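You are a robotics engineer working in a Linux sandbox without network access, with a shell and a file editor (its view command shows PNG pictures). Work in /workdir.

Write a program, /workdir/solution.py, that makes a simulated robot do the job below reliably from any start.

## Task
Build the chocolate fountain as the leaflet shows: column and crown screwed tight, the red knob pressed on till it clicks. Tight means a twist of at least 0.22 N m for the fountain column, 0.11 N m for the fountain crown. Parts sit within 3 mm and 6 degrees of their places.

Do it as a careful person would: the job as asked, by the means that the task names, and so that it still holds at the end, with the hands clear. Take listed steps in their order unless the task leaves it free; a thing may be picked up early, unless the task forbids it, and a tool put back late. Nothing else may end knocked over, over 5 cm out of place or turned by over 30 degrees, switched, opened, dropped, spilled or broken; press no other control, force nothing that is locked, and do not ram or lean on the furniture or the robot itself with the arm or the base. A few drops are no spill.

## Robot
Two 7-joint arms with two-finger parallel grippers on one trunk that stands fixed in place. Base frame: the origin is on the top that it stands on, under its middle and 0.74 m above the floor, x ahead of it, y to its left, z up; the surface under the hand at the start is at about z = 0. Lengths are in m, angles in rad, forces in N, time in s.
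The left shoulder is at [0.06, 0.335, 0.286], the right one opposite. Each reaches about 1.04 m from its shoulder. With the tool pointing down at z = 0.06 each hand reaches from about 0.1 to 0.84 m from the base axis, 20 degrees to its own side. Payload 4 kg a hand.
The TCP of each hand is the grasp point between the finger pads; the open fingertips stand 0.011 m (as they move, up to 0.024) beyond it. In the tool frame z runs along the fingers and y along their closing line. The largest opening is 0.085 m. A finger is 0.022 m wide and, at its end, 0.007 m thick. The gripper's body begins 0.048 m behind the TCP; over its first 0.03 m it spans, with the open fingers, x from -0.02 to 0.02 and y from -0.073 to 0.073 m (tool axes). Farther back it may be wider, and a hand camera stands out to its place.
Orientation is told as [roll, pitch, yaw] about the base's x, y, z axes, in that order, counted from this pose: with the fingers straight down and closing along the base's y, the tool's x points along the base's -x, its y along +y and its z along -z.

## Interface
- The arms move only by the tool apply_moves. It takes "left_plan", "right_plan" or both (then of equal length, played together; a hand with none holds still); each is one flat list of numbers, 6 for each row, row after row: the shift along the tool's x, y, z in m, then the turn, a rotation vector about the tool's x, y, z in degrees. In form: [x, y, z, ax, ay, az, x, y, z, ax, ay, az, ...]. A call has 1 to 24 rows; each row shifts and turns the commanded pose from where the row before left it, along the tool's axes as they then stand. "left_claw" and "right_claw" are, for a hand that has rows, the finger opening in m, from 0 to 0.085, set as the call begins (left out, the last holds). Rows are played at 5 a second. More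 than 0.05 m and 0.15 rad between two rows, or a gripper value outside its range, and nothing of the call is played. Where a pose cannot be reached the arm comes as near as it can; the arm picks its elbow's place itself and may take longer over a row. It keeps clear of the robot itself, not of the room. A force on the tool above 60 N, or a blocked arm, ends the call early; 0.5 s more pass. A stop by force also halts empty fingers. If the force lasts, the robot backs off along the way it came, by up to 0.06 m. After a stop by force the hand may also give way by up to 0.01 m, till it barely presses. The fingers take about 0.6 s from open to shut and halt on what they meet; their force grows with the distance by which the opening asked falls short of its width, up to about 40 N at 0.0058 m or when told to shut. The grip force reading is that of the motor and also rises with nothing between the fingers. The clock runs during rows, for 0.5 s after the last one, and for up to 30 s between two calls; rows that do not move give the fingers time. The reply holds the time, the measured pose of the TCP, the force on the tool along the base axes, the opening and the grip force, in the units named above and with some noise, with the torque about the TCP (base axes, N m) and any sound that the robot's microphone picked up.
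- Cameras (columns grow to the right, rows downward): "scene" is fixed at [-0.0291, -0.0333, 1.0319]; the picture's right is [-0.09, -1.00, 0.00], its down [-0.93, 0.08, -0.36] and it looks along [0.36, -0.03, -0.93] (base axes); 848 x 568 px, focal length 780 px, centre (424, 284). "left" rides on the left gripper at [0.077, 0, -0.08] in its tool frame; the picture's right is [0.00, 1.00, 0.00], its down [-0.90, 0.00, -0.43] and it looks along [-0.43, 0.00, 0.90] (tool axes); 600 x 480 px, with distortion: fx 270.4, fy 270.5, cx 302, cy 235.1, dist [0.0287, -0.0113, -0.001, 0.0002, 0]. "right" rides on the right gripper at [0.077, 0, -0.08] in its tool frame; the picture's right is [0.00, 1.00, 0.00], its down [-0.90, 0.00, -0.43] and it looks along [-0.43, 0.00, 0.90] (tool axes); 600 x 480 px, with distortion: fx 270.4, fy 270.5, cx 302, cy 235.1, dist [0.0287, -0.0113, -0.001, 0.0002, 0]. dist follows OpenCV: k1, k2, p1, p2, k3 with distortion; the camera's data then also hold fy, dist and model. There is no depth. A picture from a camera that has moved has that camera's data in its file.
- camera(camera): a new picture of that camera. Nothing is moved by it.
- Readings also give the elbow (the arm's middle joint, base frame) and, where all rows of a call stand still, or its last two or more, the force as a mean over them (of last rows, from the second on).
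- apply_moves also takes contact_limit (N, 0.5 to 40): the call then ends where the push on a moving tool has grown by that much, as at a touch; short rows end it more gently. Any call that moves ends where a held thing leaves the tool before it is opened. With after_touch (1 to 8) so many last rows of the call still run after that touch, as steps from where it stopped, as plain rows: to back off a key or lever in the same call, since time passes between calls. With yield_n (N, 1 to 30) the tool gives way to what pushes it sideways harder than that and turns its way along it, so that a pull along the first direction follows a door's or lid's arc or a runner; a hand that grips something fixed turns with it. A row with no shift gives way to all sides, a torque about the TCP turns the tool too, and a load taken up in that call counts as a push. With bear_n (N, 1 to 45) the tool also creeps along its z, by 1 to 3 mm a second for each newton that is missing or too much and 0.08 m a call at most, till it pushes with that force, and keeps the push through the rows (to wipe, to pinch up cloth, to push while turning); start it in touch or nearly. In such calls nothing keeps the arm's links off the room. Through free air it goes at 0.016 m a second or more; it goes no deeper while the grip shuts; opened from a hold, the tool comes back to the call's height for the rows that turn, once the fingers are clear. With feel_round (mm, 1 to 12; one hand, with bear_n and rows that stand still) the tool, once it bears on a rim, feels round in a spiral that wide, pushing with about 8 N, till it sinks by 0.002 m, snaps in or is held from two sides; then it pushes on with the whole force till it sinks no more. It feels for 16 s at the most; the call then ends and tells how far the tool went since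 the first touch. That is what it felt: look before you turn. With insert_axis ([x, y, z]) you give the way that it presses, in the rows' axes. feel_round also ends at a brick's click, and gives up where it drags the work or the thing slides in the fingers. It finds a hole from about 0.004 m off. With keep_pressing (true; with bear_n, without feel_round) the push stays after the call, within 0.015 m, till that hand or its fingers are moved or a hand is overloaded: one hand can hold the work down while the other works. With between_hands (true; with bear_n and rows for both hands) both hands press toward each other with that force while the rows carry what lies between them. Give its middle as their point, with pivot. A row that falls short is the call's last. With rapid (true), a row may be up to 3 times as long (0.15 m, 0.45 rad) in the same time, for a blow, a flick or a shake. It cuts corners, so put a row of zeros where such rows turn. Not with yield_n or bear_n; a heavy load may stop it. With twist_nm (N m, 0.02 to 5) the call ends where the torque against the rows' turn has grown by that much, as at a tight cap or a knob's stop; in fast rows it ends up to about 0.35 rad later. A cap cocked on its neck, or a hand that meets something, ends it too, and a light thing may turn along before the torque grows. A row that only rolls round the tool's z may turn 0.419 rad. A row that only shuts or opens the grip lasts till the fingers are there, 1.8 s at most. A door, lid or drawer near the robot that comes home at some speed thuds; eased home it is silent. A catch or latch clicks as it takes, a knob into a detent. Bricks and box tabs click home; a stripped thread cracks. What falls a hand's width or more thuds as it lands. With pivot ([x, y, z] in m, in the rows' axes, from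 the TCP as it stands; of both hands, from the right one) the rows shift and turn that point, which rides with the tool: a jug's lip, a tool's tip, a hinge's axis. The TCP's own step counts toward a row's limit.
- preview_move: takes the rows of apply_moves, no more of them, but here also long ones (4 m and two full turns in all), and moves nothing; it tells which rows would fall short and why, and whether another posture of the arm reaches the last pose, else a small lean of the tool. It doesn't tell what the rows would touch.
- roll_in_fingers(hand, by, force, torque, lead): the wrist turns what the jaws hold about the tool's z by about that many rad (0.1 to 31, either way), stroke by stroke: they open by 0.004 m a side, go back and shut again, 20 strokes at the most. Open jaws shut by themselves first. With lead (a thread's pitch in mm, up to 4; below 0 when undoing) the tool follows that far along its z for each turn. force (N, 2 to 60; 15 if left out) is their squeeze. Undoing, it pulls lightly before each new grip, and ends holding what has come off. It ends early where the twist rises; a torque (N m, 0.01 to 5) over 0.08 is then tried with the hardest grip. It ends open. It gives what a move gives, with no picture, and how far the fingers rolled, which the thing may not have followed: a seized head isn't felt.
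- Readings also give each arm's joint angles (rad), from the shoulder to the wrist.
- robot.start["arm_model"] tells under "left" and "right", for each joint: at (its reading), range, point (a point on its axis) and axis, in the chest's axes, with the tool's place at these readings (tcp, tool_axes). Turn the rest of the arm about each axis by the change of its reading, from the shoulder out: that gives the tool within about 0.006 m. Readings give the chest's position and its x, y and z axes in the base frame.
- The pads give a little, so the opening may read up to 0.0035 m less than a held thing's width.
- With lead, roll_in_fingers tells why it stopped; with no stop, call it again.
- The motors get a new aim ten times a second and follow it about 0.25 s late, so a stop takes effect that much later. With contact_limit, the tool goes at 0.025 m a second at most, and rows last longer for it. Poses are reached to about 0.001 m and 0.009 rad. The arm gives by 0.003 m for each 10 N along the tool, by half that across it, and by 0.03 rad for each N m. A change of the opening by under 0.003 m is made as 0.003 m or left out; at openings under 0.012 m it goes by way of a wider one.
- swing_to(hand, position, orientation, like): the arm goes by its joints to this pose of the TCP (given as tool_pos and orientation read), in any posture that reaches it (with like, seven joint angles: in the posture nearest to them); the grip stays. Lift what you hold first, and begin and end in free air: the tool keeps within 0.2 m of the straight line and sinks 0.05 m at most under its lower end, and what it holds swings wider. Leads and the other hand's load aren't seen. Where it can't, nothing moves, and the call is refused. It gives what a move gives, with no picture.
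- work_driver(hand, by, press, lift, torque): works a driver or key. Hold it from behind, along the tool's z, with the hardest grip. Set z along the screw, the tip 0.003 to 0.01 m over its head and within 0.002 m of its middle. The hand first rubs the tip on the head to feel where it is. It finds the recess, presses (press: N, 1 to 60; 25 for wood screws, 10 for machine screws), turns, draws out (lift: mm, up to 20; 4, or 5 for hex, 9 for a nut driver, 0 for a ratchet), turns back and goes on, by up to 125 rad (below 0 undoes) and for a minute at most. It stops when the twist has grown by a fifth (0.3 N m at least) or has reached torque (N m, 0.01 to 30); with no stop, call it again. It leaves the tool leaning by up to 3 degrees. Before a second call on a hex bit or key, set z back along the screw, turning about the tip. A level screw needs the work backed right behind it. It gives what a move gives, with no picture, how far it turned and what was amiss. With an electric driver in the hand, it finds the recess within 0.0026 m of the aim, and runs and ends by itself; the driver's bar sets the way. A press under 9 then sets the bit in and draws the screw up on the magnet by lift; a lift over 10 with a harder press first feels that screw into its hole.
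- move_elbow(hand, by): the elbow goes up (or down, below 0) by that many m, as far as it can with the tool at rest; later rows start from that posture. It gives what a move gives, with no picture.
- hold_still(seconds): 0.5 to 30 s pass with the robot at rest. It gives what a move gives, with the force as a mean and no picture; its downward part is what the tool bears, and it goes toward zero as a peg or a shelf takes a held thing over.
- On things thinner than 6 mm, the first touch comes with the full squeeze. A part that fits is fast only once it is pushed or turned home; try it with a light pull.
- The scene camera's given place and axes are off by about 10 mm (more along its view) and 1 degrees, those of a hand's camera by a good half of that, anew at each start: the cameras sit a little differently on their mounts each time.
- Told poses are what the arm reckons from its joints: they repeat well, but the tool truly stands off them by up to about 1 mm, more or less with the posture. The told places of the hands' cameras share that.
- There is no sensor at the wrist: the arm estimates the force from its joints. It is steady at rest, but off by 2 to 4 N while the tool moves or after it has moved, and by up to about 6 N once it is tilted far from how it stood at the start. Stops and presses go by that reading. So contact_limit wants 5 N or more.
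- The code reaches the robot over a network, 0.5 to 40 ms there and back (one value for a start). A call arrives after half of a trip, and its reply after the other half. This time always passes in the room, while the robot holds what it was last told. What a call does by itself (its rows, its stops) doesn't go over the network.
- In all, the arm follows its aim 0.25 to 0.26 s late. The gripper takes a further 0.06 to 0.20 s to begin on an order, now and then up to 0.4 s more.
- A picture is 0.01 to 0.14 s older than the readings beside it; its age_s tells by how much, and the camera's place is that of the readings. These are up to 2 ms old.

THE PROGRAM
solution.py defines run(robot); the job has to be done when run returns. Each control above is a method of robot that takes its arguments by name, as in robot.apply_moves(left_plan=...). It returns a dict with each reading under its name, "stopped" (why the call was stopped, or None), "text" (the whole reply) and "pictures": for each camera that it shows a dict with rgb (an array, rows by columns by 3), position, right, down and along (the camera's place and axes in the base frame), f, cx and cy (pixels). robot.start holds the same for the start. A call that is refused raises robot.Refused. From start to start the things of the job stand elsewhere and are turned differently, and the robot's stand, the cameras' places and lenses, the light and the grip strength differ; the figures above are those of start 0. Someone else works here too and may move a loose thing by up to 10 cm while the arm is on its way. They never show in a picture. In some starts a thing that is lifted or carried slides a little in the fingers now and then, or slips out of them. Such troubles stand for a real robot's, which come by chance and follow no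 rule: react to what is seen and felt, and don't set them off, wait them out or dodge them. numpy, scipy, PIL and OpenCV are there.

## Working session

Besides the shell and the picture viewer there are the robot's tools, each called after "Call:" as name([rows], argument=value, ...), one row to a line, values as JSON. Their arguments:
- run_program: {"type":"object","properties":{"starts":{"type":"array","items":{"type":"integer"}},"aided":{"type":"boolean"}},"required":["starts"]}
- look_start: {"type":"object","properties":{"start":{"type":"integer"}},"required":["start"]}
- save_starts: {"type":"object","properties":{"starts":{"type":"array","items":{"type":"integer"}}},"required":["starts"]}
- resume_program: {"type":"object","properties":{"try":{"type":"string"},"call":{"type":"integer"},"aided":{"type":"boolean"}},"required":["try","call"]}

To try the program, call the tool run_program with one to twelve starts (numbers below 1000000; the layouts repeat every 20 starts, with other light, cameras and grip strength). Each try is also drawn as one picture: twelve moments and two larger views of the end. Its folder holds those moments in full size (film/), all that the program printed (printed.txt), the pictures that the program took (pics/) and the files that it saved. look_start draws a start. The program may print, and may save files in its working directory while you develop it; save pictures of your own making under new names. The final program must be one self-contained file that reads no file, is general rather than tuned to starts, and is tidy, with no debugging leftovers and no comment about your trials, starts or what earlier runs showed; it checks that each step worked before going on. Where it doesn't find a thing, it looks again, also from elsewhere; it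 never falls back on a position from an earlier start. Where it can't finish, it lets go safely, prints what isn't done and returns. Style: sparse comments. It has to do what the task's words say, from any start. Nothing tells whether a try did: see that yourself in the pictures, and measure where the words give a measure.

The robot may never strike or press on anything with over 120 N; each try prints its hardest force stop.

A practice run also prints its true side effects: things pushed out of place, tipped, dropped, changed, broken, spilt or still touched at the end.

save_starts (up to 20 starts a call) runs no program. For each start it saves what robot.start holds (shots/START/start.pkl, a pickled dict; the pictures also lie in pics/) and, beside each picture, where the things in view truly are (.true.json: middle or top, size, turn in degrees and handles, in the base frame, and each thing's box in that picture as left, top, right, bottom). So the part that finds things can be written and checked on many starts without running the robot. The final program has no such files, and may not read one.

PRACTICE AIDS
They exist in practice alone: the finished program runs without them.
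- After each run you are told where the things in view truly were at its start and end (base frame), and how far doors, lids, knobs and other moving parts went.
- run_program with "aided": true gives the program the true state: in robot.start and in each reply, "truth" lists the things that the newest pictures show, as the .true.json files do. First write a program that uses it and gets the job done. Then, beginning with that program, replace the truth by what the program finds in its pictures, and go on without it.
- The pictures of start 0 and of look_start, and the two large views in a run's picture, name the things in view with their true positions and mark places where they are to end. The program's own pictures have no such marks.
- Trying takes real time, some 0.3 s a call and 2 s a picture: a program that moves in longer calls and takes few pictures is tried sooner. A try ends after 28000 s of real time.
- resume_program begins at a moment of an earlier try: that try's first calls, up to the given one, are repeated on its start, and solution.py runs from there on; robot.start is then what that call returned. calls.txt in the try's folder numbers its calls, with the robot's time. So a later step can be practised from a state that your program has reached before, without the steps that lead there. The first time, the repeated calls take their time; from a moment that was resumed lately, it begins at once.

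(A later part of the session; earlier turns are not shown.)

```bash
cd /workdir && sed -n 1,420p solution.py
```

```text
"""Builds the chocolate fountain: finds the parts with the hand cameras, stacks, screws and presses them."""
from collections import namedtuple

import cv2
import numpy as np
from scipy.optimize import least_squares
from scipy.spatial.distance import cdist
from scipy.spatial.transform import Rotation as Rot

UP = np.array([0.0, 0.0, 1.0])
DOWN = np.diag([-1.0, 1.0, -1.0])
CAMERA_AT = np.array([0.077, 0.0, -0.08])
TRAY = 0.004
FINEST_TURN = 0.009


def unit(v):
    return v / (np.linalg.norm(v, axis=-1, keepdims=True) + 1e-12)


def orient(yaw=0.0, pitch=0.0, roll=0.0):
    return Rot.from_euler('xyz', [roll, pitch, yaw], degrees=True).as_matrix() @ DOWN


def spin(degrees):
    return Rot.from_euler('z', degrees, degrees=True).as_matrix()


def tilted(axis):
    """The shortest turn that takes the vertical into this axis."""
    x, y, z = axis
    k = 1 / (1 + z)
    return np.array([[1 - k * x * x, -k * x * y, x], [-k * x * y, 1 - k * y * y, y], [-x, -y, z]])


def flat(v):
    return v * [1, 1, 0]


def circle(r, z, n):
    a = np.linspace(0, 2 * np.pi, n, endpoint=False)
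    return np.c_[r * np.cos(a), r * np.sin(a), np.full(n, z)]


def finger_reach(opening):
    """How far the fingertips stand beyond the TCP."""
    return 0.05715 * np.sqrt(1 - (opening / 0.1143 - 0.099) ** 2) - 0.0327


class Shape:
    """A body of revolution: half sections, circular edges and straight flanks as (radius, height) in mm.

    Its pose is (foot, axis).
    """
    CELL = 0.0005

    def __init__(self, sections, rings, flanks=(), colour='pale'):
        self.sections = [np.array(s) / 1000 for s in sections]
        self.rings = np.reshape(rings, (-1, 2)) / 1000
        self.flanks = np.reshape(flanks, (-1, 2, 2)) / 1000
        self.colour = colour
        self.radius, self.height = np.vstack(self.sections).max(0)
        solid = np.zeros((int(self.height / self.CELL) + 4, int(self.radius / self.CELL) + 4), np.uint8)
        for section in self.sections:
            cv2.fillPoly(solid, [np.rint(section / self.CELL + [0, 1]).astype(np.int32)], 1)
        self.solid = cv2.erode(solid, np.ones((3, 3), np.uint8)) > 0
        cells = np.argwhere(self.solid) * self.CELL
        z, r = cells[np.random.default_rng(0).choice(len(cells), 40)].T
        self.inside = circle(1, 0, 40) * r[:, None] + UP * z[:, None]

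    @classmethod
    def stack(cls, levels):
        """Shapes at their heights as one, which is known by the colour of the second."""
        raised = [(shape, UP[1:] * z) for shape, z in levels]
        whole = cls([(s + up) * 1000 for shape, up in raised for s in shape.sections],
                    np.vstack([shape.rings + up for shape, up in raised]) * 1000,
                    np.vstack([shape.flanks + up for shape, up in raised]) * 1000)
        whole.inside = levels[1][0].inside + UP * levels[1][1]
        return whole

    def hides(self, pose, points, eye):
        R = tilted(pose[1])
        points, eye = (points - pose[0]) @ R, (eye - pose[0]) @ R
        way = unit(eye - points)
        nearest = ((UP * self.height / 2 - points) * way).sum(1)
        span = np.hypot(self.radius, self.height / 2)
        near = np.linalg.norm(points + way * nearest[:, None] - UP * self.height / 2, axis=1) < span
        steps = np.maximum(nearest[near, None] + np.arange(-span, span, 0.0015), 0.001).astype(np.float32)
        x, y, z = (p[:, None] + w[:, None] * steps for p, w in zip(np.float32(points[near].T), np.float32(way[near].T)))
        rows, columns = self.solid.shape
        r = np.minimum(np.sqrt(x * x + y * y) / self.CELL + 0.5, columns - 1).astype(int)
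        near[near] = self.solid[(z / self.CELL + 1.5).clip(0, rows - 1).astype(int), r].any(1)
        return near

    def outline(self, pose, eye, spacing):
        """Points and tangents, in the shape's own axes, of the lines that it may show to an eye."""
        eye = (eye - pose[0]) @ tilted(pose[1])
        points = [circle(r, z, int(np.clip(2 * np.pi * r / spacing, 12, 100))) for r, z in self.rings]
        tangents = [unit(np.cross(UP, ring)) for ring in points]
        for (r0, z0), (r1, z1) in self.flanks:
            cos = (r0 + (r1 - r0) / (z1 - z0) * (eye[2] - z0)) / (np.hypot(eye[0], eye[1]) + 1e-9)
            if abs(cos) > 0.9:
                continue
            for a in np.arctan2(eye[1], eye[0]) + np.array([1, -1]) * np.arccos(cos):
                low, high = (np.array([r * np.cos(a), r * np.sin(a), z]) for r, z in ((r0, z0), (r1, z1)))
                n = int(np.clip(np.linalg.norm(np.cross(high - low, unit(eye - low))) / spacing, 2, 30))
                points.append(low + np.linspace(0.1, 0.9, n)[:, None] * (high - low))
                tangents.append(np.tile(unit(high - low), (n, 1)))
        return np.vstack(points), np.vstack(tangents)


def tier(skirt, outer, inner):
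    waist = (skirt + outer) / 2 + 2
    return Shape([[(skirt, 0), (waist, 12), (outer, 20), (outer, 32), (inner, 32), (inner, 20), (waist - 3, 10),
                   (skirt - 3, 0)]],
                 [(outer, 32), (inner, 32), (skirt, 0), (outer, 20), (inner, 20)], [((outer, 20), (outer, 32))])


SHAPES = {
    'base': Shape([[(0, 0), (60, 0), (60, 7), (72, 7), (62.5, 51), (58.5, 55), (12.5, 55), (12.5, 70), (10, 73),
                    (3, 73), (3, 83), (0, 83)]],
                  [(72.3, 6.5), (58.3, 54.5), (12.6, 70)], [((71.5, 9), (63, 50))], 'red'),
    'basin': Shape([[(13, 0), (62, 0), (82, 12), (92, 34), (86.8, 34), (77, 14), (60, 3), (13, 3)]],
                   [(92.1, 34), (86.8, 34), (13.2, 3)]),
    'column': Shape([[(13, 0), (24.5, 0), (24.5, 39), (22, 40), (22, 74.5), (19.5, 75.5), (19.5, 110), (17, 111),
                      (17, 149), (13, 149)]],
                    [(17, 149), (13.1, 149), (19.5, 110), (22, 74.5), (24.5, 39), (24.5, 0)],
                    [((24.5, 0), (24.5, 39)), ((22, 41), (22, 74)), ((19.5, 76), (19.5, 110)),
                     ((17, 112), (17, 146))]),
    'auger': Shape([[(0, 0), (11.3, 0), (11.3, 10), (10, 10), (10, 130), (5.9, 130), (5.9, 179), (0, 180)]],
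                   [(5.7, 179), (5.75, 178.9), (11.3, 0)], [((5.9, 135), (5.9, 179)), ((10.6, 0), (10.6, 130))],
                   'dark'),
    'large tier': tier(66.8, 26.5, 22.4),
    'middle tier': tier(53.8, 24.1, 19.8),
    'small tier': tier(40.8, 21.6, 17.4),
    'crown': Shape([[(18, 0), (22, 0), (22, 12), (27.8, 20), (27.8, 29), (25.6, 29), (25.6, 21), (19, 13),
                     (12.8, 13), (12.8, 10), (18, 10)]],
                   [(27.8, 29), (25.6, 29), (22, 0), (12.8, 13), (27.8, 20)],
                   [((27.8, 20), (27.8, 29)), ((22, 0), (22, 12))], 'gold'),
    'knob': Shape([[(0, 0), (10.8, 0), (10.8, 19.4), (7.2, 23), (0, 23)]],
                  [(10.8, 19.4), (7.2, 23), (10.6, 0)], [((10.8, 0), (10.8, 19))], 'red'),
}
HOLDER = Shape([[(0, 0), (14.3, 0), (14.3, 27), (0, 27)]], [])
POST = Shape([[(0, 0), (70, 0), (70, 300), (0, 300)]], [])

# Width and opening of the grip, height of the fingertips on the part, leans of the hand, the height at which the part
# comes to rest on the fountain, the heights on the way down at which it is lined up by sight, and its sideways play.
Part = namedtuple('Part', 'width opening tips leans rest sights play')
LEANS = (0, -20, -35, 20)
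PARTS = {
    'basin': Part(0.005, 0.026, 0.016, (21.3, -21.3), 0.055, (0.092,), 0.003),
    'column': Part(0.034, 0.06, 0.122, LEANS, 0.064, (0.092,), 0.003),
    'auger': Part(0.012, 0.04, 0.147, LEANS[:3], 0.073, (), 0.0025),
    'large tier': Part(0.053, 0.085, 0.0205, (65,), 0.080, (0.192, 0.118), 0.0015),
    'middle tier': Part(0.048, 0.08, 0.0205, (65,), 0.115, (0.192, 0.153), 0.0015),
    'small tier': Part(0.043, 0.075, 0.0205, (65,), 0.150, (0.192,), 0.0015),
    'crown': Part(0.0556, 0.085, 0.014, LEANS, 0.204, (0.215,), 0.0015),
    'knob': Part(0.0216, 0.05, 0.008, LEANS, 0.2445, (0.260,), 0.0015),
}
SCREWED = ('column', 'crown')
# The twist that ends the spinning down, and the twist that a part then has to bear. The column bears the crown's too.
SEATING_TWIST, PROOF_TWIST = 0.18, 0.32
THREAD_PITCH, THREAD_LENGTH = 0.003, 0.006


def grasp(name, lean):
    """The tool's pose in the part's own axes, and how far it backs off to clear the part's top."""
    part, angle = PARTS[name], np.radians(lean)
    if name == 'basin':
        R = orient(roll=lean)
        tip = np.array([0.0, -0.0893 * np.sign(lean), SHAPES[name].height]) + 0.018 * R[:, 2]
    else:
        R = orient(pitch=lean)
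        tip = UP * (part.tips + 0.011 * (np.cos(angle) + abs(np.sin(angle)))) + 0.011 * R[:, 2]
    return tip - finger_reach(part.width) * R[:, 2], R, (SHAPES[name].height + 0.016 - part.tips) / np.cos(angle)


# What an outline weighs against a guess (per square pixel), and by how much blur may make a thing seem wider.
EVIDENCE, SWELLING = 250, 0.0003
# The doubt sideways, in height and in tilt about a thing that stands level, and about one that has fallen.
LEVEL, FALLEN = (0.0025, 0.0005, 0.002), (0.004, 0.005, 0.06)


class View:
    """A hand camera's picture. The mount is the camera's shift and turn from where it is told to be."""

    def __init__(self, picture, tool, opening, mount):
        self.focus = np.array([picture['f'], picture.get('fy', picture['f'])])
        self.middle = np.array([picture['cx'], picture['cy']])
        lens = np.diag([*self.focus, 1.0])
        lens[:2, 2] = self.middle
        rgb = np.float32(picture['rgb'])
        self.size = np.array(rgb.shape[1::-1])
        maps = cv2.initUndistortRectifyMap(lens, np.array(picture.get('dist', np.zeros(5)), float), None, lens,
                                           rgb.shape[1::-1], cv2.CV_32FC1)
        self.image = cv2.GaussianBlur(cv2.remap(rgb, *maps, cv2.INTER_CUBIC, borderMode=cv2.BORDER_REPLICATE),
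                                      (0, 0), 0.7).clip(0, 255)
        self.frame = cv2.erode(cv2.remap(np.ones(rgb.shape[:2], np.uint8), *maps, cv2.INTER_NEAREST),
                               np.ones((9, 9), np.uint8), borderValue=0)
        axes = np.column_stack([picture['right'], picture['down'], picture['along']])
        self.told = np.array(picture['position'], float), Rot.from_matrix(axes).as_matrix()
        self.tool, self.opening = tool, opening
        self.find_edges()
        self.find_colours()
        self.remount(mount)

    def find_edges(self):
        gx, gy = (cv2.Sobel(self.image, cv2.CV_32F, *d, scale=1 / 8) for d in ((1, 0), (0, 1)))
        doubled = (gx * gx - gy * gy).mean(2) + 2j * (gx * gy).mean(2)
        slope, angle = np.sqrt(np.abs(doubled)), np.angle(doubled) / 2
        self.grain = max(0.8, float(np.median(slope)))
        y, x = np.indices(slope.shape, np.float32)
        sides = [cv2.remap(slope, x + s * np.cos(angle), y + s * np.sin(angle), cv2.INTER_LINEAR) for s in (1, -1)]
        ridge = (slope >= np.maximum(*sides)) * self.trust(slope)
        thin = np.dstack([ridge * np.cos(2 * angle), ridge * np.sin(2 * angle)]).astype(np.float32)
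        self.fields = []
        for blur in (2.2, 1.0):
            field = cv2.GaussianBlur(thin, (0, 0), blur) * np.float32(2.5 * blur)
            self.fields.append(field / np.maximum(1, np.linalg.norm(field, axis=2, keepdims=True)))

    def find_colours(self):
        r, g, b = np.moveaxis(self.image, 2, 0)
        total = r + g + b + 10
        red = ((r - 2 * g + b) / total - 0.06) / 0.12
        self.colours = {'red': red.clip(0, 1),
                        'gold': np.minimum((0.2 - b / total) / 0.06, 1 - red).clip(0, 1),
                        'pale': np.minimum((b / total - 0.22) / 0.05, 1 - red).clip(0, 1),
                        'dark': ((100 - self.image.max(2)) / 40).clip(0, 1)}

    def trust(self, slope):
        return slope ** 2 / (slope ** 2 + (3 * self.grain) ** 2)

    def placed(self, mount):
        return self.told[0] + self.told[1] @ mount[:3], self.told[1] @ Rot.from_rotvec(mount[3:]).as_matrix()

    def remount(self, mount):
        self.eye, self.axes = self.placed(mount)
        w, tip = self.opening / 2, finger_reach(self.opening)
        gripper = [[(0.022, y, -0.046) for y in (-0.04, 0.04)] + [(0.04, y, -0.075) for y in (-0.04, 0.04)]]
        for s in (1, -1):
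            gripper.append([(0.012, s * (w + y), tip + z)
                            for y, z in ((-0.001, 0.001), (0.009, 0.001), (0.018, -0.04), (-0.001, -0.04))])
            gripper.append([(0.021, s * y, z) for y, z in ((w + 0.003, tip - 0.034), (w + 0.025, tip - 0.032),
                                                           (0.08, -0.06), (0.006, -0.07))])
        self.free = self.frame.copy()
        for block in gripper:
            corners = np.vstack([block, np.array(block) * [-1, 1, 1]]) @ self.tool[1].T + self.tool[0]
            cv2.fillConvexPoly(self.free, cv2.convexHull(np.rint(self.project(corners)).astype(np.int32)), 0)

    def project(self, points, mount=None):
        eye, axes = (self.eye, self.axes) if mount is None else self.placed(mount)
        q = (points - eye) @ axes
        return q[..., :2] / np.maximum(q[..., 2:], 0.01) * self.focus + self.middle

    def read(self, plane, pixels, how=cv2.INTER_LINEAR):
        flat = np.float32(pixels).reshape(len(pixels), -1, 2)
        return cv2.remap(plane, flat, None, how).reshape(*pixels.shape[:-1], *plane.shape[2:])

    def shows(self, points):
        return self.read(self.free, self.project(points), cv2.INTER_NEAREST) > 0

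    def lines(self, shape, pose, others=(), step=2.5):
        """Visible outline points in the shape's axes, and their normals. Dark shapes show only their contour."""
        distance = np.linalg.norm(self.eye - pose[0] - pose[1] * shape.height / 2)
        points, tangents = shape.outline(pose, self.eye, step * distance / self.focus[0])
        R = tilted(pose[1])
        world = pose[0] + points @ R.T
        seen = self.shows(world)
        behind = world + unit(world - self.eye) * (0.3 if shape.colour == 'dark' else 0)
        seen[seen] = ~shape.hides(pose, behind[seen], self.eye)
        for other, at in others:
            seen[seen] = ~other.hides(at, world[seen], self.eye)
        along = unit(self.project(world[seen] + 1e-4 * tangents[seen] @ R.T) - self.project(world[seen]))
        return points[seen], along[:, ::-1] * [-1, 1]

    def match(self, points, normals, level):
        """For each placing of an outline, the summed agreement of the picture's edges with it."""
        x, y = normals.T
        return (self.read(self.fields[level], self.project(points)) * np.c_[x * x - y * y, 2 * x * y]).sum((1, 2))

    def tint(self, shape, points):
        seen = self.shows(points)
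        return (self.read(self.colours[shape.colour], self.project(points)) * seen).sum(-1) / (seen.sum(-1) + 1)

    def edges(self, points, normals, reach):
        """The edge nearest to each point along its normal, and how clearly it runs the right way."""
        pixels, steps = self.project(points), np.arange(-reach - 1, reach + 1.01, 0.5)
        beside = np.array([-1.0, 0.0, 1.0])[:, None] * (normals[:, None, ::-1] * [1, -1])
        grid = (pixels[:, None] + beside)[:, None] + (steps[:, None] * normals[:, None])[:, :, None]
        colours = self.read(self.image, grid, cv2.INTER_CUBIC)
        slope = np.linalg.norm((colours[:, 2:] - colours[:, :-2]).mean(2), axis=2) / np.sqrt(3)
        skew = np.linalg.norm(colours[:, 2:-2, 2] - colours[:, 2:-2, 0], axis=2) / np.sqrt(3)
        before, at, after = slope[:, :-2], slope[:, 1:-1], slope[:, 2:]
        clear = ((at >= before) & (at > after)) * at ** 2 / (at ** 2 + skew ** 2 + (1.2 * self.grain) ** 2)
        best = np.arange(len(pixels)), (clear * self.trust(at) / (1 + (steps[2:-2] / reach) ** 2)).argmax(1)
        a, b, c = before[best], at[best], after[best]
        shift = steps[2:-2][best[1]] + 0.5 * np.clip((a - c) / (2 * (a - 2 * b + c) - 1e-9), -0.5, 0.5)
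        return pixels + normals * shift[:, None], clear[best]


def carried(pose, points):
    return pose[0] + points @ tilted(pose[1]).T


def fit(views, shape, pose, spread, others=(), pivot=0.0):
    """The best pose near the given one, and the share of the visible outline that the pictures bear out.

    Spread is the doubt sideways, in height and in tilt; tilts are about the height pivot.
    """
    scale = np.array(spread)[[0, 0, 1, 2, 2]]
    frame = tilted(pose[1])
    rng = np.random.default_rng(0)

    def moved(x):
        axis = unit(frame @ np.r_[x[3:5] * scale[3:], 1.0])
        return pose[0] + x[:3] * scale[:3] + pivot * (pose[1] - axis), axis

    def placed(x, points):
        return carried(moved(x), points + x[5] * SWELLING * unit(flat(points)))

    def outlines(at, step):
        found = [(view, *view.lines(shape, at, others, step)) for view in views]
        return [line for line in found if len(line[1]) >= 8]

    def agreement(xs, level):
        total = 0
        for view, points, normals in rough:
            x, y, z = (points - UP * pivot).T
            ways = np.stack([np.tile(e, (len(x), 1)) for e in np.eye(3)]
                            + [np.c_[z, 0 * z, -x] @ frame.T, np.c_[0 * z, z, -y] @ frame.T])
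            total = total + view.match(carried(pose, points) + np.tensordot(xs * scale, ways, 1), normals, level)
        return total / sum(len(line[1]) for line in rough) - 0.004 * (xs ** 2).sum(1)

    def polish(x):
        lines = outlines(moved(x), 2.5)
        if not lines:
            return moved(x), 0.0
        x = np.r_[x, 0.0]
        for reach in (2.5, 1.5):
            marks = [view.edges(placed(x, points), normals, reach) for view, points, normals in lines]
            trust = np.concatenate([w for _, w in marks])
            gap, *beside = (np.concatenate([((view.project(placed(at, points)) - found) * normals).sum(1)
                                            for (view, points, normals), (found, _) in zip(lines, marks)])
                            for at in (x, *(x + 0.1 * np.eye(6))))
            slopes = (np.array(beside) - gap) / 0.1
            gap -= x @ slopes
            for _ in range(8):
                weight = EVIDENCE / (len(gap) + 40) * trust ** 2 / np.hypot(1, (gap + x @ slopes) * trust / 0.3)
                x = np.linalg.solve(slopes * weight @ slopes.T + np.eye(6), -slopes * weight @ gap)
        return moved(x), float(np.mean(trust * np.exp(-((gap + x @ slopes) / 1.2) ** 2)) - 0.003 * x[:5] @ x[:5])

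    rough = outlines(pose, 5.0)
    if not rough:
        return pose, 0.0
    xs = rng.normal(size=(3000, 5)) * rng.uniform(0.3, 1.6, (3000, 1))
    for level, keep, step in ((0, 60, 0.3), (0, 60, 0.15), (1, 30, 0.07)):
        xs = xs[np.argsort(-agreement(xs, level))[:keep]]
        xs = np.vstack([xs, np.repeat(xs, 25, 0) + rng.normal(size=(25 * keep, 5)) * step])
    return max(map(polish, (np.zeros(5), xs[agreement(xs, 1).argmax()])), key=lambda found: found[1])


def scan(views, shape, middle, half, z, taken=()):
    """The likeliest places, within a rectangle, for a shape standing upright at height z."""
    tile = 0.06
    steps = np.arange(-tile / 2, tile / 2, 0.003)
    offsets = np.stack(np.meshgrid(steps, steps, 0.0), -1).reshape(-1, 3)
    counts = np.ceil(np.array(half) / tile - 0.5).astype(int)
    found = []
    for cell in np.ndindex(*(2 * counts + 1)):
        foot = np.r_[middle[:2] + (cell - counts) * tile, z]
        near = sorted((view for view in views if view.shows(foot + shape.inside).mean() > 0.6),
                      key=lambda view: np.linalg.norm(view.eye - foot))[:3]
        tints = [view.tint(shape, foot + offsets[:, None] + shape.inside) for view in near]
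        if not near or np.mean(tints, 0).max() < 0.4:
            continue
        lines = [(view, *view.lines(shape, (foot, UP), step=4.0)) for view in near]
        edges = sum(view.match(foot + offsets[:, None] + points, normals, 0) / (len(points) + 10)
                    for view, points, normals in lines if len(points))
        score = np.mean(tints, 0) * edges / (len(near) + 0.3)
        for other, at in taken:
            score[np.linalg.norm((foot + offsets - at[0])[:, :2], axis=1) < 0.8 * max(other.radius, shape.radius)] = 0
        found.append((score.max(), foot + offsets[score.argmax()]))
    return [foot for _, foot in sorted(found, key=lambda entry: -entry[0])[:4]]


def detect(views, shape, middle, half, z, taken=(), spread=LEVEL):
    """The best pose within a rectangle. Its score counts the outline, the colour and how much of it is in sight."""
    best = None, 0.0
    for foot in scan(views, shape, middle, half, z, taken):
        near = [view for view in views if view.shows(foot + shape.inside).mean() > 0.6]
        if len(near) >= min(2, len(views)):
            pose, score = fit(near, shape, (foot, UP), spread, taken)
            tint = np.mean([view.tint(shape, carried(pose, shape.inside)) for view in near])
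            seen, whole = (sum(len(view.lines(shape, pose, others)[0]) for view in near) for others in (taken, ()))
            score *= min(1, 1.3 * tint) * min(1, 1.5 * seen / (whole + 1))
            best = max(best, (pose, score), key=lambda found: found[1])
    return best


def solve_mount(sightings, mount):
    """The mount that makes several views of upright parts agree. A sighting is (view, name, pose, other parts)."""
    names = sorted({name for _, name, _, _ in sightings})
    marks = []
    for view, name, pose, others in sightings:
        points, normals = view.lines(SHAPES[name], pose, others)
        marks.append((view, name, points, normals, *view.edges(carried(pose, points), normals, 1.5)))

    def misfit(x):
        feet = dict(zip(names, x[6:].reshape(-1, 3)))
        edges = [((view.project(feet[name] + points, x[:6]) - found) * normals).sum(1) * weight
                 for view, name, points, normals, found, weight in marks]
        return np.concatenate(edges + [x[:3] / 0.01, x[3:6] / 0.01, (x[8::3] - levels) / 0.00002])

    levels = np.array([0.0 if name == 'base' else TRAY for name in names])
    feet = [np.median([pose[0] for _, other, pose, _ in sightings if other == name], 0) for name in names]
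    x = np.r_[mount, np.c_[np.array(feet)[:, :2], levels].ravel()]
    for scale in (3.0, 0.4):
        x = least_squares(misfit, x, loss='soft_l1', f_scale=scale, x_scale=0.001, max_nfev=40).x
    return x[:6], float(np.percentile(np.abs(misfit(x)), 80))
```

```bash
cd /workdir && sed -n 420,860p solution.py
```

```text
# In an arm's list of balls: where its post and upper arm end, and where its hand begins.
UPPER_ARM, HAND = 6, 11


class Trouble(Exception):
    pass


def ball_joint(M, sign):
    """The angles about z, y and z that make up these turns."""
    return np.c_[np.arctan2(sign * M[:, 1, 2], sign * M[:, 0, 2]), sign * np.arccos(M[:, 2, 2].clip(-1, 1)),
                 np.arctan2(sign * M[:, 2, 1], -sign * M[:, 2, 0])]


class Chain:
    """The joints of one arm."""

    def __init__(self, start, side):
        model = start['arm_model'][side]
        chest, axes = np.array(start['chest position']), np.array(start['chest axes'])
        self.at, self.limits = np.array(model['at']), np.array(model['range'])
        self.points, self.axes = model['point'] @ axes + chest, unit(model['axis'] @ axes)
        self.tool = model['tcp'] @ axes + chest, Rot.from_matrix((model['tool_axes'] @ axes).T).as_matrix()
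        joints, tcp, R = self.forward(np.vstack([np.zeros(7), np.eye(7)]))
        self.stretched = R[0]
        self.signs = np.sign(Rot.from_matrix(R[1:] @ R[0].T).as_rotvec().sum(1))
        self.shoulder = np.r_[joints[0, 0, :2], joints[0, 1, 2]]
        self.upper, self.fore, self.hand = np.diff([*joints[0, 1::2, 2], tcp[0, 2]])

    def forward(self, q):
        R, shift, joints = np.tile(np.eye(3), (len(q), 1, 1)), 0, []
        for point, axis, angle in zip(self.points, self.axes, (q - self.at).T):
            joints.append(R @ point + shift)
            R = R @ Rot.from_rotvec(angle[:, None] * axis).as_matrix()
            shift = joints[-1] - R @ point
        return np.stack(joints, 1), R @ self.tool[0] + shift, R @ self.tool[1]

    def postures(self, points, R, swivel=0.0):
        """Joint angles with the elbow swung out by this angle from its highest place."""
        reach = points - self.hand * R[:, 2] - self.shoulder
        x, y, z = reach.T
        cos = (x * x + y * y + z * z - self.upper ** 2 - self.fore ** 2) / (2 * self.upper * self.fore)
        bend = np.arccos(cos.clip(-1, 1))
        lean = np.arctan2(np.hypot(x, y), z) - np.angle(self.upper + self.fore * np.exp(1j * bend))
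        upper = Rot.from_rotvec(swivel * unit(reach)) * Rot.from_euler('ZY', np.c_[np.arctan2(y, x), lean])
        wrist = (upper * Rot.from_euler('Y', bend[:, None])).inv().as_matrix() @ R @ self.stretched.T
        return np.c_[ball_joint(upper.as_matrix(), np.sign(lean)), bend, ball_joint(wrist, 1)] * self.signs

    def ease(self, q):
        """How far a run of postures keeps from joint limits, singular postures and jumps."""
        limits = np.minimum(q - self.limits[:, 0], self.limits[:, 1] - q) * [1, 1, 1, 2.5, 1, 1, 1]
        return min(limits.min(), q[:, 3].min() - 0.3, np.abs(q[:, 5]).min() - 0.2, 1 - np.abs(np.diff(q, axis=0)).max())

    def body(self, q, opening, load=()):
        """Balls that cover the arm, the hand and the points of its load, for each posture."""
        joints, tcp, R = self.forward(q)
        w, tip = opening / 2, finger_reach(opening)
        hand = np.array([(0, 0, z, 0.047) for z in (-0.31, -0.25, -0.2, -0.15, -0.11)] + [(0.05, 0, -0.13, 0.035)]
                        + [ball for s in (1, -1) for ball in (
                            (0.072, s * 0.03, -0.105, 0.03), (0, s * (0.032 + w / 2), -0.06, 0.022),
                            (0, s * (w + 0.012), tip - 0.04, 0.018), (0, s * (w + 0.003), tip - 0.01, 0.013))]
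                        + [(*point, 0.003) for point in load])
        post = np.broadcast_to(np.linspace(flat(self.shoulder), self.shoulder, 4)[1:], (len(q), 3, 3))
        links = [np.linspace(joints[:, i], joints[:, i + 2], 5, axis=1)[:, 1:] for i in (1, 3)]
        return (np.concatenate([post, *links, tcp[:, None] + hand[:, :3] @ R.transpose(0, 2, 1)], 1),
                np.r_[np.full(HAND, 0.052), hand[:, 3]])


class Arm:
    """One arm's moves and readings. What it holds is (name, foot, axis) in the tool's axes."""

    def __init__(self, robot, side, readings, sounds):
        self.robot, self.side, self.readings, self.sounds = robot, side, readings, sounds
        self.chain = Chain(robot.start, side)
        self.mount = np.zeros(6)
        self.held = None
        self.parked = False

    def read(self, what):
        return np.array(self.readings[f'{self.side}_{what}'], float)

    @property
    def pose(self):
        return self.read('tool_pos'), Rot.from_euler('xyz', self.read('orientation')).as_matrix() @ DOWN

    @property
    def joints(self):
        return self.read('joint angles')

    @property
    def opening(self):
        return float(self.read('grip_width').clip(0, 0.085))

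    @property
    def held_pose(self):
        p, R = self.pose
        return p + R @ self.held[1], R @ self.held[2]

    @property
    def load(self):
        if not self.held:
            return np.zeros((0, 3))
        shape = SHAPES[self.held[0]]
        return carried(self.held[1:], np.vstack([circle(shape.radius, z, 10) for z in (0, shape.height)]))

    def hold(self, name, pose):
        p, R = self.pose
        self.held = name, (pose[0] - p) @ R, pose[1] @ R

    def call(self, control, **arguments):
        try:
            reply = getattr(self.robot, control)(**arguments)
        except self.robot.Refused as refusal:
            raise Trouble(f'a move was refused: {refusal}') from None
        self.readings.update(reply)
        self.sounds.extend(line for line in reply['text'].split('\n') if 'heard' in line)
        if self.held and ('left the tool' in (reply['stopped'] or '') or self.opening < PARTS[self.held[0]].width / 2):
            name, self.held = self.held[0], None
            raise Trouble(f'the {name} slipped from the fingers')
        return reply

    def play(self, rows, claw=None, **options):
        if claw is not None:
            options[f'{self.side}_claw'] = claw
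        return self.call('apply_moves', **{f'{self.side}_plan': np.ravel(rows).tolist()}, **options)

    def line(self, p, R=None, step=0.035, **options):
        here, axes = self.pose
        turn = np.zeros(3) if R is None else Rot.from_matrix(axes.T @ R).as_rotvec()
        turn *= np.linalg.norm(turn) > FINEST_TURN
        n = int(np.clip(np.ceil(max(np.linalg.norm(p - here) / step, np.linalg.norm(turn) / 0.12)), 1, 24))
        shifts = Rot.from_rotvec(-np.arange(n)[:, None] / n * turn).apply((p - here) @ axes / n)
        return self.play(np.c_[shifts, np.tile(np.degrees(turn) / n, (n, 1))], **options)['stopped']

    def go(self, p, R=None, **options):
        stopped = self.line(p, R, **options)
        if stopped or np.linalg.norm(self.pose[0] - p) > 0.02:
            raise Trouble(f'the {self.side} hand did not get through: {stopped or "out of reach"}')

    def settle(self, target, R, point=np.zeros(3), slack=0.0008):
        """Brings a point that rides with the tool to the target."""
        for _ in range(4):
            here, axes = self.pose
            shift = target - here - axes @ point
            if Rot.from_matrix(axes.T @ R).magnitude() > FINEST_TURN:
                self.go(target - R @ point, R)
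            elif np.linalg.norm(shift * [1, 1, 0.5]) > slack:
                self.go(here + shift)
            else:
                break

    def grip(self, opening):
        self.play(np.zeros((4, 6)), opening)

    def swing(self, goal):
        start = self.joints
        pieces = int(np.ceil((np.abs(goal - start) / [1, 1, 1, 1, 1, 1, 2.6]).max() + 1e-6))
        stages = np.linspace(start, goal, pieces + 1)[1:]
        for q, p, R in zip(stages, *self.chain.forward(stages)[1:]):
            reply = self.call('swing_to', hand=self.side, position=p.tolist(), like=q.tolist(),
                              orientation=Rot.from_matrix(R @ DOWN).as_euler('xyz').tolist())
            if reply['stopped']:
                raise Trouble(f'the {self.side} arm did not get through: {reply["stopped"]}')

    def look(self):
        self.call('hold_still', seconds=0.5)
        picture = self.robot.camera(camera=self.side)['pictures'][self.side]
        return View(picture, self.pose, self.opening, self.mount)


# A way is a run of straight moves at one orientation. It begins above everything that stands on the table.
Way = namedtuple('Way', 'R points bias')
Plan = namedtuple('Plan', 'cost R points posture')


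class Cell:
    """Where things stand, and how the arms get about among them. The base's place stands for all built on it."""

    def __init__(self, robot):
        readings, self.sounds = dict(robot.start), []
        self.arms = [Arm(robot, side, readings, self.sounds) for side in ('right', 'left')]
        self.places = {}
        self.built = {'base': 0.0}
        self.fixtures = [(np.zeros(3), 0.08, 0.4)]
        self.far, self.left = 0.465, 0.41
        self.rng = np.random.default_rng(0)
        self.variety = 0.0
        self.rests = {}
        for arm, y in zip(self.arms, (-0.48, 0.31)):
            self.rests[arm] = arm.chain.postures(np.array([[0.25, y, 0.45]]), orient(180))[0]

    def shape(self, name):
        if name == 'base' and len(self.built) > 1:
            return Shape.stack([(SHAPES[part], z) for part, z in self.built.items()])
        return SHAPES[name]

    def level(self, name):
        return self.places['base'][0] + UP * self.built[name], UP

    def standing(self, *spare):
        things = [(SHAPES[name], pose) for name, pose in self.places.items() if name not in (*spare, 'base')]
        if 'base' not in spare and 'base' in self.places:
            things += [(SHAPES[name], self.level(name)) for name in self.built if name not in spare]
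        return things

    def others(self, name):
        """Everything that may hide the named thing."""
        things = self.standing(name) + [(POST, (flat(arm.chain.shoulder), UP)) for arm in self.arms]
        things += [(SHAPES[arm.held[0]], arm.held_pose) for arm in self.arms if arm.held and arm.held[0] != name]
        if name == 'auger' and name in self.places:
            things.append((HOLDER, self.places[name]))
        return things

    @property
    def ceiling(self):
        return 0.02 + max([0.19] + [foot[2] + shape.height for shape, (foot, _) in self.standing()])

    def partner(self, arm):
        return self.arms[arm is self.arms[0]]

    def obstacles(self, arm, spare=(), parked=True):
        other = self.partner(arm)
        balls, radii = other.chain.body((self.rests[other] if parked else other.joints)[None], 0.085)
        return self.fixtures + [(foot, shape.radius, foot[2] + shape.height)
                                for shape, (foot, _) in self.standing(*spare)], balls[0], radii

    def room(self, balls, radii, obstacles):
        """Each ball's clearance in each posture. Arms keep over the parts' area, the less so the higher they are."""
        posts, other_balls, other_radii = obstacles
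        x, y, z = np.moveaxis(balls, 2, 0)
        far = max([self.far] + [foot[0] + SHAPES[name].radius for name, (foot, _) in self.places.items()])
        room = np.minimum(far + np.minimum(0.7 * z, 0.185) - x, self.left - y)
        for foot, radius, top in posts:
            room = np.minimum(room, np.hypot((np.hypot(x - foot[0], y - foot[1]) - radius).clip(0), (z - top).clip(0)))
        apart = cdist(balls.reshape(-1, 3), other_balls) - other_radii - 0.02
        own = np.linalg.norm(balls[:, HAND:, None] - balls[:, None, :UPPER_ARM], axis=3) - radii[:UPPER_ARM]
        room[:, HAND:] = np.minimum(room[:, HAND:], own.min(2))
        return np.minimum(room, apart.min(1).reshape(room.shape)) - radii

    def plan(self, arm, ways, opening, *spare):
        """The easiest and clearest of these ways for an arm, or None. Variety lets other good ways win."""
        obstacles = self.obstacles(arm, spare)
        plans = []
        for R, points, bias in ways:
            dense = np.vstack([np.linspace(a, b, 2 + int(np.linalg.norm(b - a) / 0.04))
                               for a, b in zip(points, points[1:] + points[-1:])])
            bias += self.variety * self.rng.random()
            for swivel in (0.0, -0.3, 0.3, -0.6, 0.6):
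                q = arm.chain.postures(dense, R, swivel)
                ease = arm.chain.ease(q)
                room = self.room(*arm.chain.body(q, opening), obstacles).min() if ease > 0.08 else 0
                if room > 0.003:
                    detour = 0.15 * np.abs(q[0] - arm.joints)[4:] @ [1, 1, 0.3] + abs(swivel)
                    plans.append(Plan(bias + 0.15 / ease + 0.05 / room + detour, R, points, q[0]))
        return min(plans, key=lambda plan: plan.cost, default=None)

    def route(self, arm, goal):
        """A posture to pass through so that the swing keeps clear and above everything, or None if none is needed."""
        start, obstacles = arm.joints, self.obstacles(arm, parked=False)
        via = (start + goal) / 2
        for count in (1, 300, 300, 300, 300):
            scatter = self.rng.normal(size=(count, 7)) * [0.4, 0.3, 0.3, 0.4, 0.4, 0.5, 0.8]
            vias = (via + scatter * np.linspace(0, 1.5, count)[:, None]).clip(*(arm.chain.limits + [0.1, -0.1]).T)
            paths = np.concatenate([np.linspace(start, vias, 12, axis=1), np.linspace(vias, goal, 12, axis=1)], 1)
            balls, radii = arm.chain.body(paths.reshape(-1, 7), arm.opening, arm.load)
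            room = self.room(balls, radii, obstacles)
            room[:, HAND:] = np.minimum(room, balls[..., 2] - radii + 0.03 - self.ceiling)[:, HAND:]
            room = room.reshape(count, 24, -1)
            lack = (room[0, [0, -1]].min(0).clip(max=0.02) - room).max(2).clip(0)
            length = np.linalg.norm(vias - start, axis=1) + np.linalg.norm(goal - vias, axis=1)
            best = np.argmin(length + 100 * lack.sum(1))
            via = vias[best]
            if lack[best].max() < 0.003:
                return via if count > 1 else None
        if lack[best].max() > 0.02:
            raise Trouble(f'the {arm.side} arm has no clear way')
        return via

    def headroom(self, arm, R):
        """The TCP's height at which the hand and its load pass over everything."""
        return self.ceiling - (np.vstack([arm.load, UP * 0.025]) @ R[2]).min().clip(max=-0.025)

    def rise(self, arm):
        p, R = arm.pose
        if p[2] < self.headroom(arm, R) - 0.01:
            arm.go(flat(p) + UP * self.headroom(arm, R), R)

    def swing(self, arm, goal):
        self.rise(arm)
        if np.abs(goal - arm.joints).max() > 0.02:
            via = self.route(arm, goal)
            if via is not None:
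                arm.swing(via)
            arm.swing(goal)

    def park(self, arm):
        if not arm.parked:
            self.swing(arm, self.rests[arm])
            arm.parked = True

    def travel(self, arm, plan):
        if plan is None:
            raise Trouble(f'the {arm.side} arm cannot get there')
        self.park(self.partner(arm))
        arm.parked = False
        self.swing(arm, plan.posture)

    def overlook(self, arm, spot, yaw, height=0.0):
        """A picture from above, with the spot in the clear part of it."""
        ways = []
        for turn, lean in np.ndindex(5, 3):
            R = orient(yaw + 15 * (turn - 2), 15 * (1 - lean))
            z = max(height, self.headroom(arm, R))
            ways.append(Way(R, [aimed(spot, R, R @ [-0.25, 0, 1], z)], 0.3 * abs(turn - 2) + abs(lean - 1)))
        plan = self.plan(arm, ways, arm.opening)
        if plan:
            self.travel(arm, plan)
            return arm.look()
        return None


def aimed(spot, R, ray, z):
    """The TCP's place at height z from which the camera sees a spot along a ray."""
    eye = R @ CAMERA_AT
    return spot - ray * (spot[2] - z - eye[2]) / ray[2] - eye


AREA_MIDDLE, AREA_HALF = np.array([0.33, -0.05, 0.0]), (0.24, 0.56)
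SEEN = 0.44


def floor(name):
    return {'base': 0.0, 'auger': 0.007}.get(name, TRAY)


class Sight:
    """Keeps the cell's places up to date from the hand cameras."""

    def __init__(self, cell):
        self.cell = cell

    def survey(self):
        """Finds all parts, and from them how each camera really sits on its hand."""
        cell = self.cell
        views = {arm: self.circle_base(arm) for arm in cell.arms}
        for name in ['base', *PARTS]:
            pose, score = detect(sum(views.values(), []), SHAPES[name], AREA_MIDDLE, AREA_HALF, floor(name),
                                 cell.others(name))
            if score > SEEN - 0.04:
                cell.places[name] = pose
        for arm in cell.arms:
            sightings = []
            for view in views[arm]:
                for name in self.in_view(view):
                    others = cell.others(name)
                    pose, score = fit([view], SHAPES[name], cell.places[name], (0.002, 0.001, 0.002), others)
                    if score > SEEN:
                        sightings.append((view, name, pose, others))
            if len(sightings) > 6:
                arm.mount = solve_mount(sightings, arm.mount)[0]
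        for name in ['base', *PARTS]:
            if name not in cell.places:
                self.search(name, AREA_MIDDLE)
        edges = np.max([foot + SHAPES[name].radius for name, (foot, _) in cell.places.items()], 0)
        cell.far, cell.left = max(cell.far, edges[0] + 0.025), max(cell.left, edges[1] + 0.16)
        cell.fixtures.append((cell.places['auger'][0], 0.02, 0.036))

    def circle_base(self, arm):
        """Pictures of the base from all round, which give a first measure of the camera's mount."""
        side = np.sign(arm.chain.shoulder[1])
        for _ in range(3):
            views, sightings = [], []
            for yaw, aside, height in ((0, 0.2, 0.3), (60, 0, 0.24), (120, 0, 0.34), (180, 0.2, 0.3), (270, 0, 0.26)):
                view = self.cell.overlook(arm, AREA_MIDDLE + [0, side * aside, 0], side * yaw, height)
                if view:
                    views.append(view)
                    pose, score = detect([view], SHAPES['base'], AREA_MIDDLE, AREA_HALF, 0.0, (), (0.009, 0.007, 0.002))
                    if score > SEEN - 0.05:
                        sightings.append((view, 'base', pose, ()))
            if len(sightings) >= 3:
                mount, misfit = solve_mount(sightings, arm.mount)
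                if misfit < 1.2 and np.abs(mount).max() < 0.04:
                    arm.mount = mount
                    for view in views:
                        view.remount(mount)
                    return views
        raise Trouble('the base was not found')

    def in_view(self, view):
        return [name for name, place in self.cell.places.items()
                if view.shows(carried(place, self.cell.shape(name).inside)).mean() > 0.8]

    def locate(self, view, name):
        """Measures a standing thing anew, also if it was moved a little way; tells whether it was seen."""
        cell = self.cell
        shape, others, place = cell.shape(name), cell.others(name), cell.places[name]
        upright = place[1][2] > 0.9998
        pose, score = fit([view], shape, place, (0.0015, 0.0004, 0.002) if upright else (0.002, 0.001, 0.02), others)
        if score < SEEN + 0.14:
            elsewhere, better = detect([view], shape, place[0], (0.13, 0.13), floor(name), others)
            if better > score + 0.12:
                pose, score = elsewhere, better
        if score > SEEN:
            cell.places[name] = pose
        return score > SEEN

    def check_on(self, view):
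        """Raises if anything in this view stands somewhere else by now."""
        cell = self.cell
        before = dict(cell.places)
        for name in self.in_view(view):
            self.locate(view, name)
            if np.linalg.norm(cell.places[name][0] - before[name][0]) < 0.015:
                cell.places[name] = before[name]
        for name in before:
            if cell.places[name] is not before[name]:
                raise Trouble(f'the {name} has been moved')

    def search(self, name, near):
        """Looks for a thing near a point, then all over the table, till pictures from two sides agree on it."""
        cell = self.cell
        carrier = [arm for arm in cell.arms if arm.held]
        for spot in [flat(near)] + [AREA_MIDDLE + [0, y, 0] for y in (0.28, -0.3, 0.0)]:
            arm, views, aim = (carrier or [cell.arms[int(spot[1] > 0)]])[0], [], spot
            for yaw in np.array([90, 180, 270, 0]) * np.sign(arm.chain.shoulder[1]):
                views += filter(None, [cell.overlook(arm, aim, yaw, 0.3)])
                level, fallen = (detect(views, cell.shape(name), AREA_MIDDLE, AREA_HALF, floor(name),
                                        cell.others(name), spread) for spread in (LEVEL, FALLEN))
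                pose, score = fallen if fallen[1] > level[1] + 0.06 else level
                if score > SEEN and len(views) > 1:
                    cell.places[name] = pose
                    return
                aim = pose[0] if score > SEEN else spot
        raise Trouble(f'the {name} was not found')

    def in_hand(self, arm, view):
        """Measures how the held part lies in the fingers."""
        name = arm.held[0]
        pivot = float(-arm.held[1] @ arm.held[2])
```

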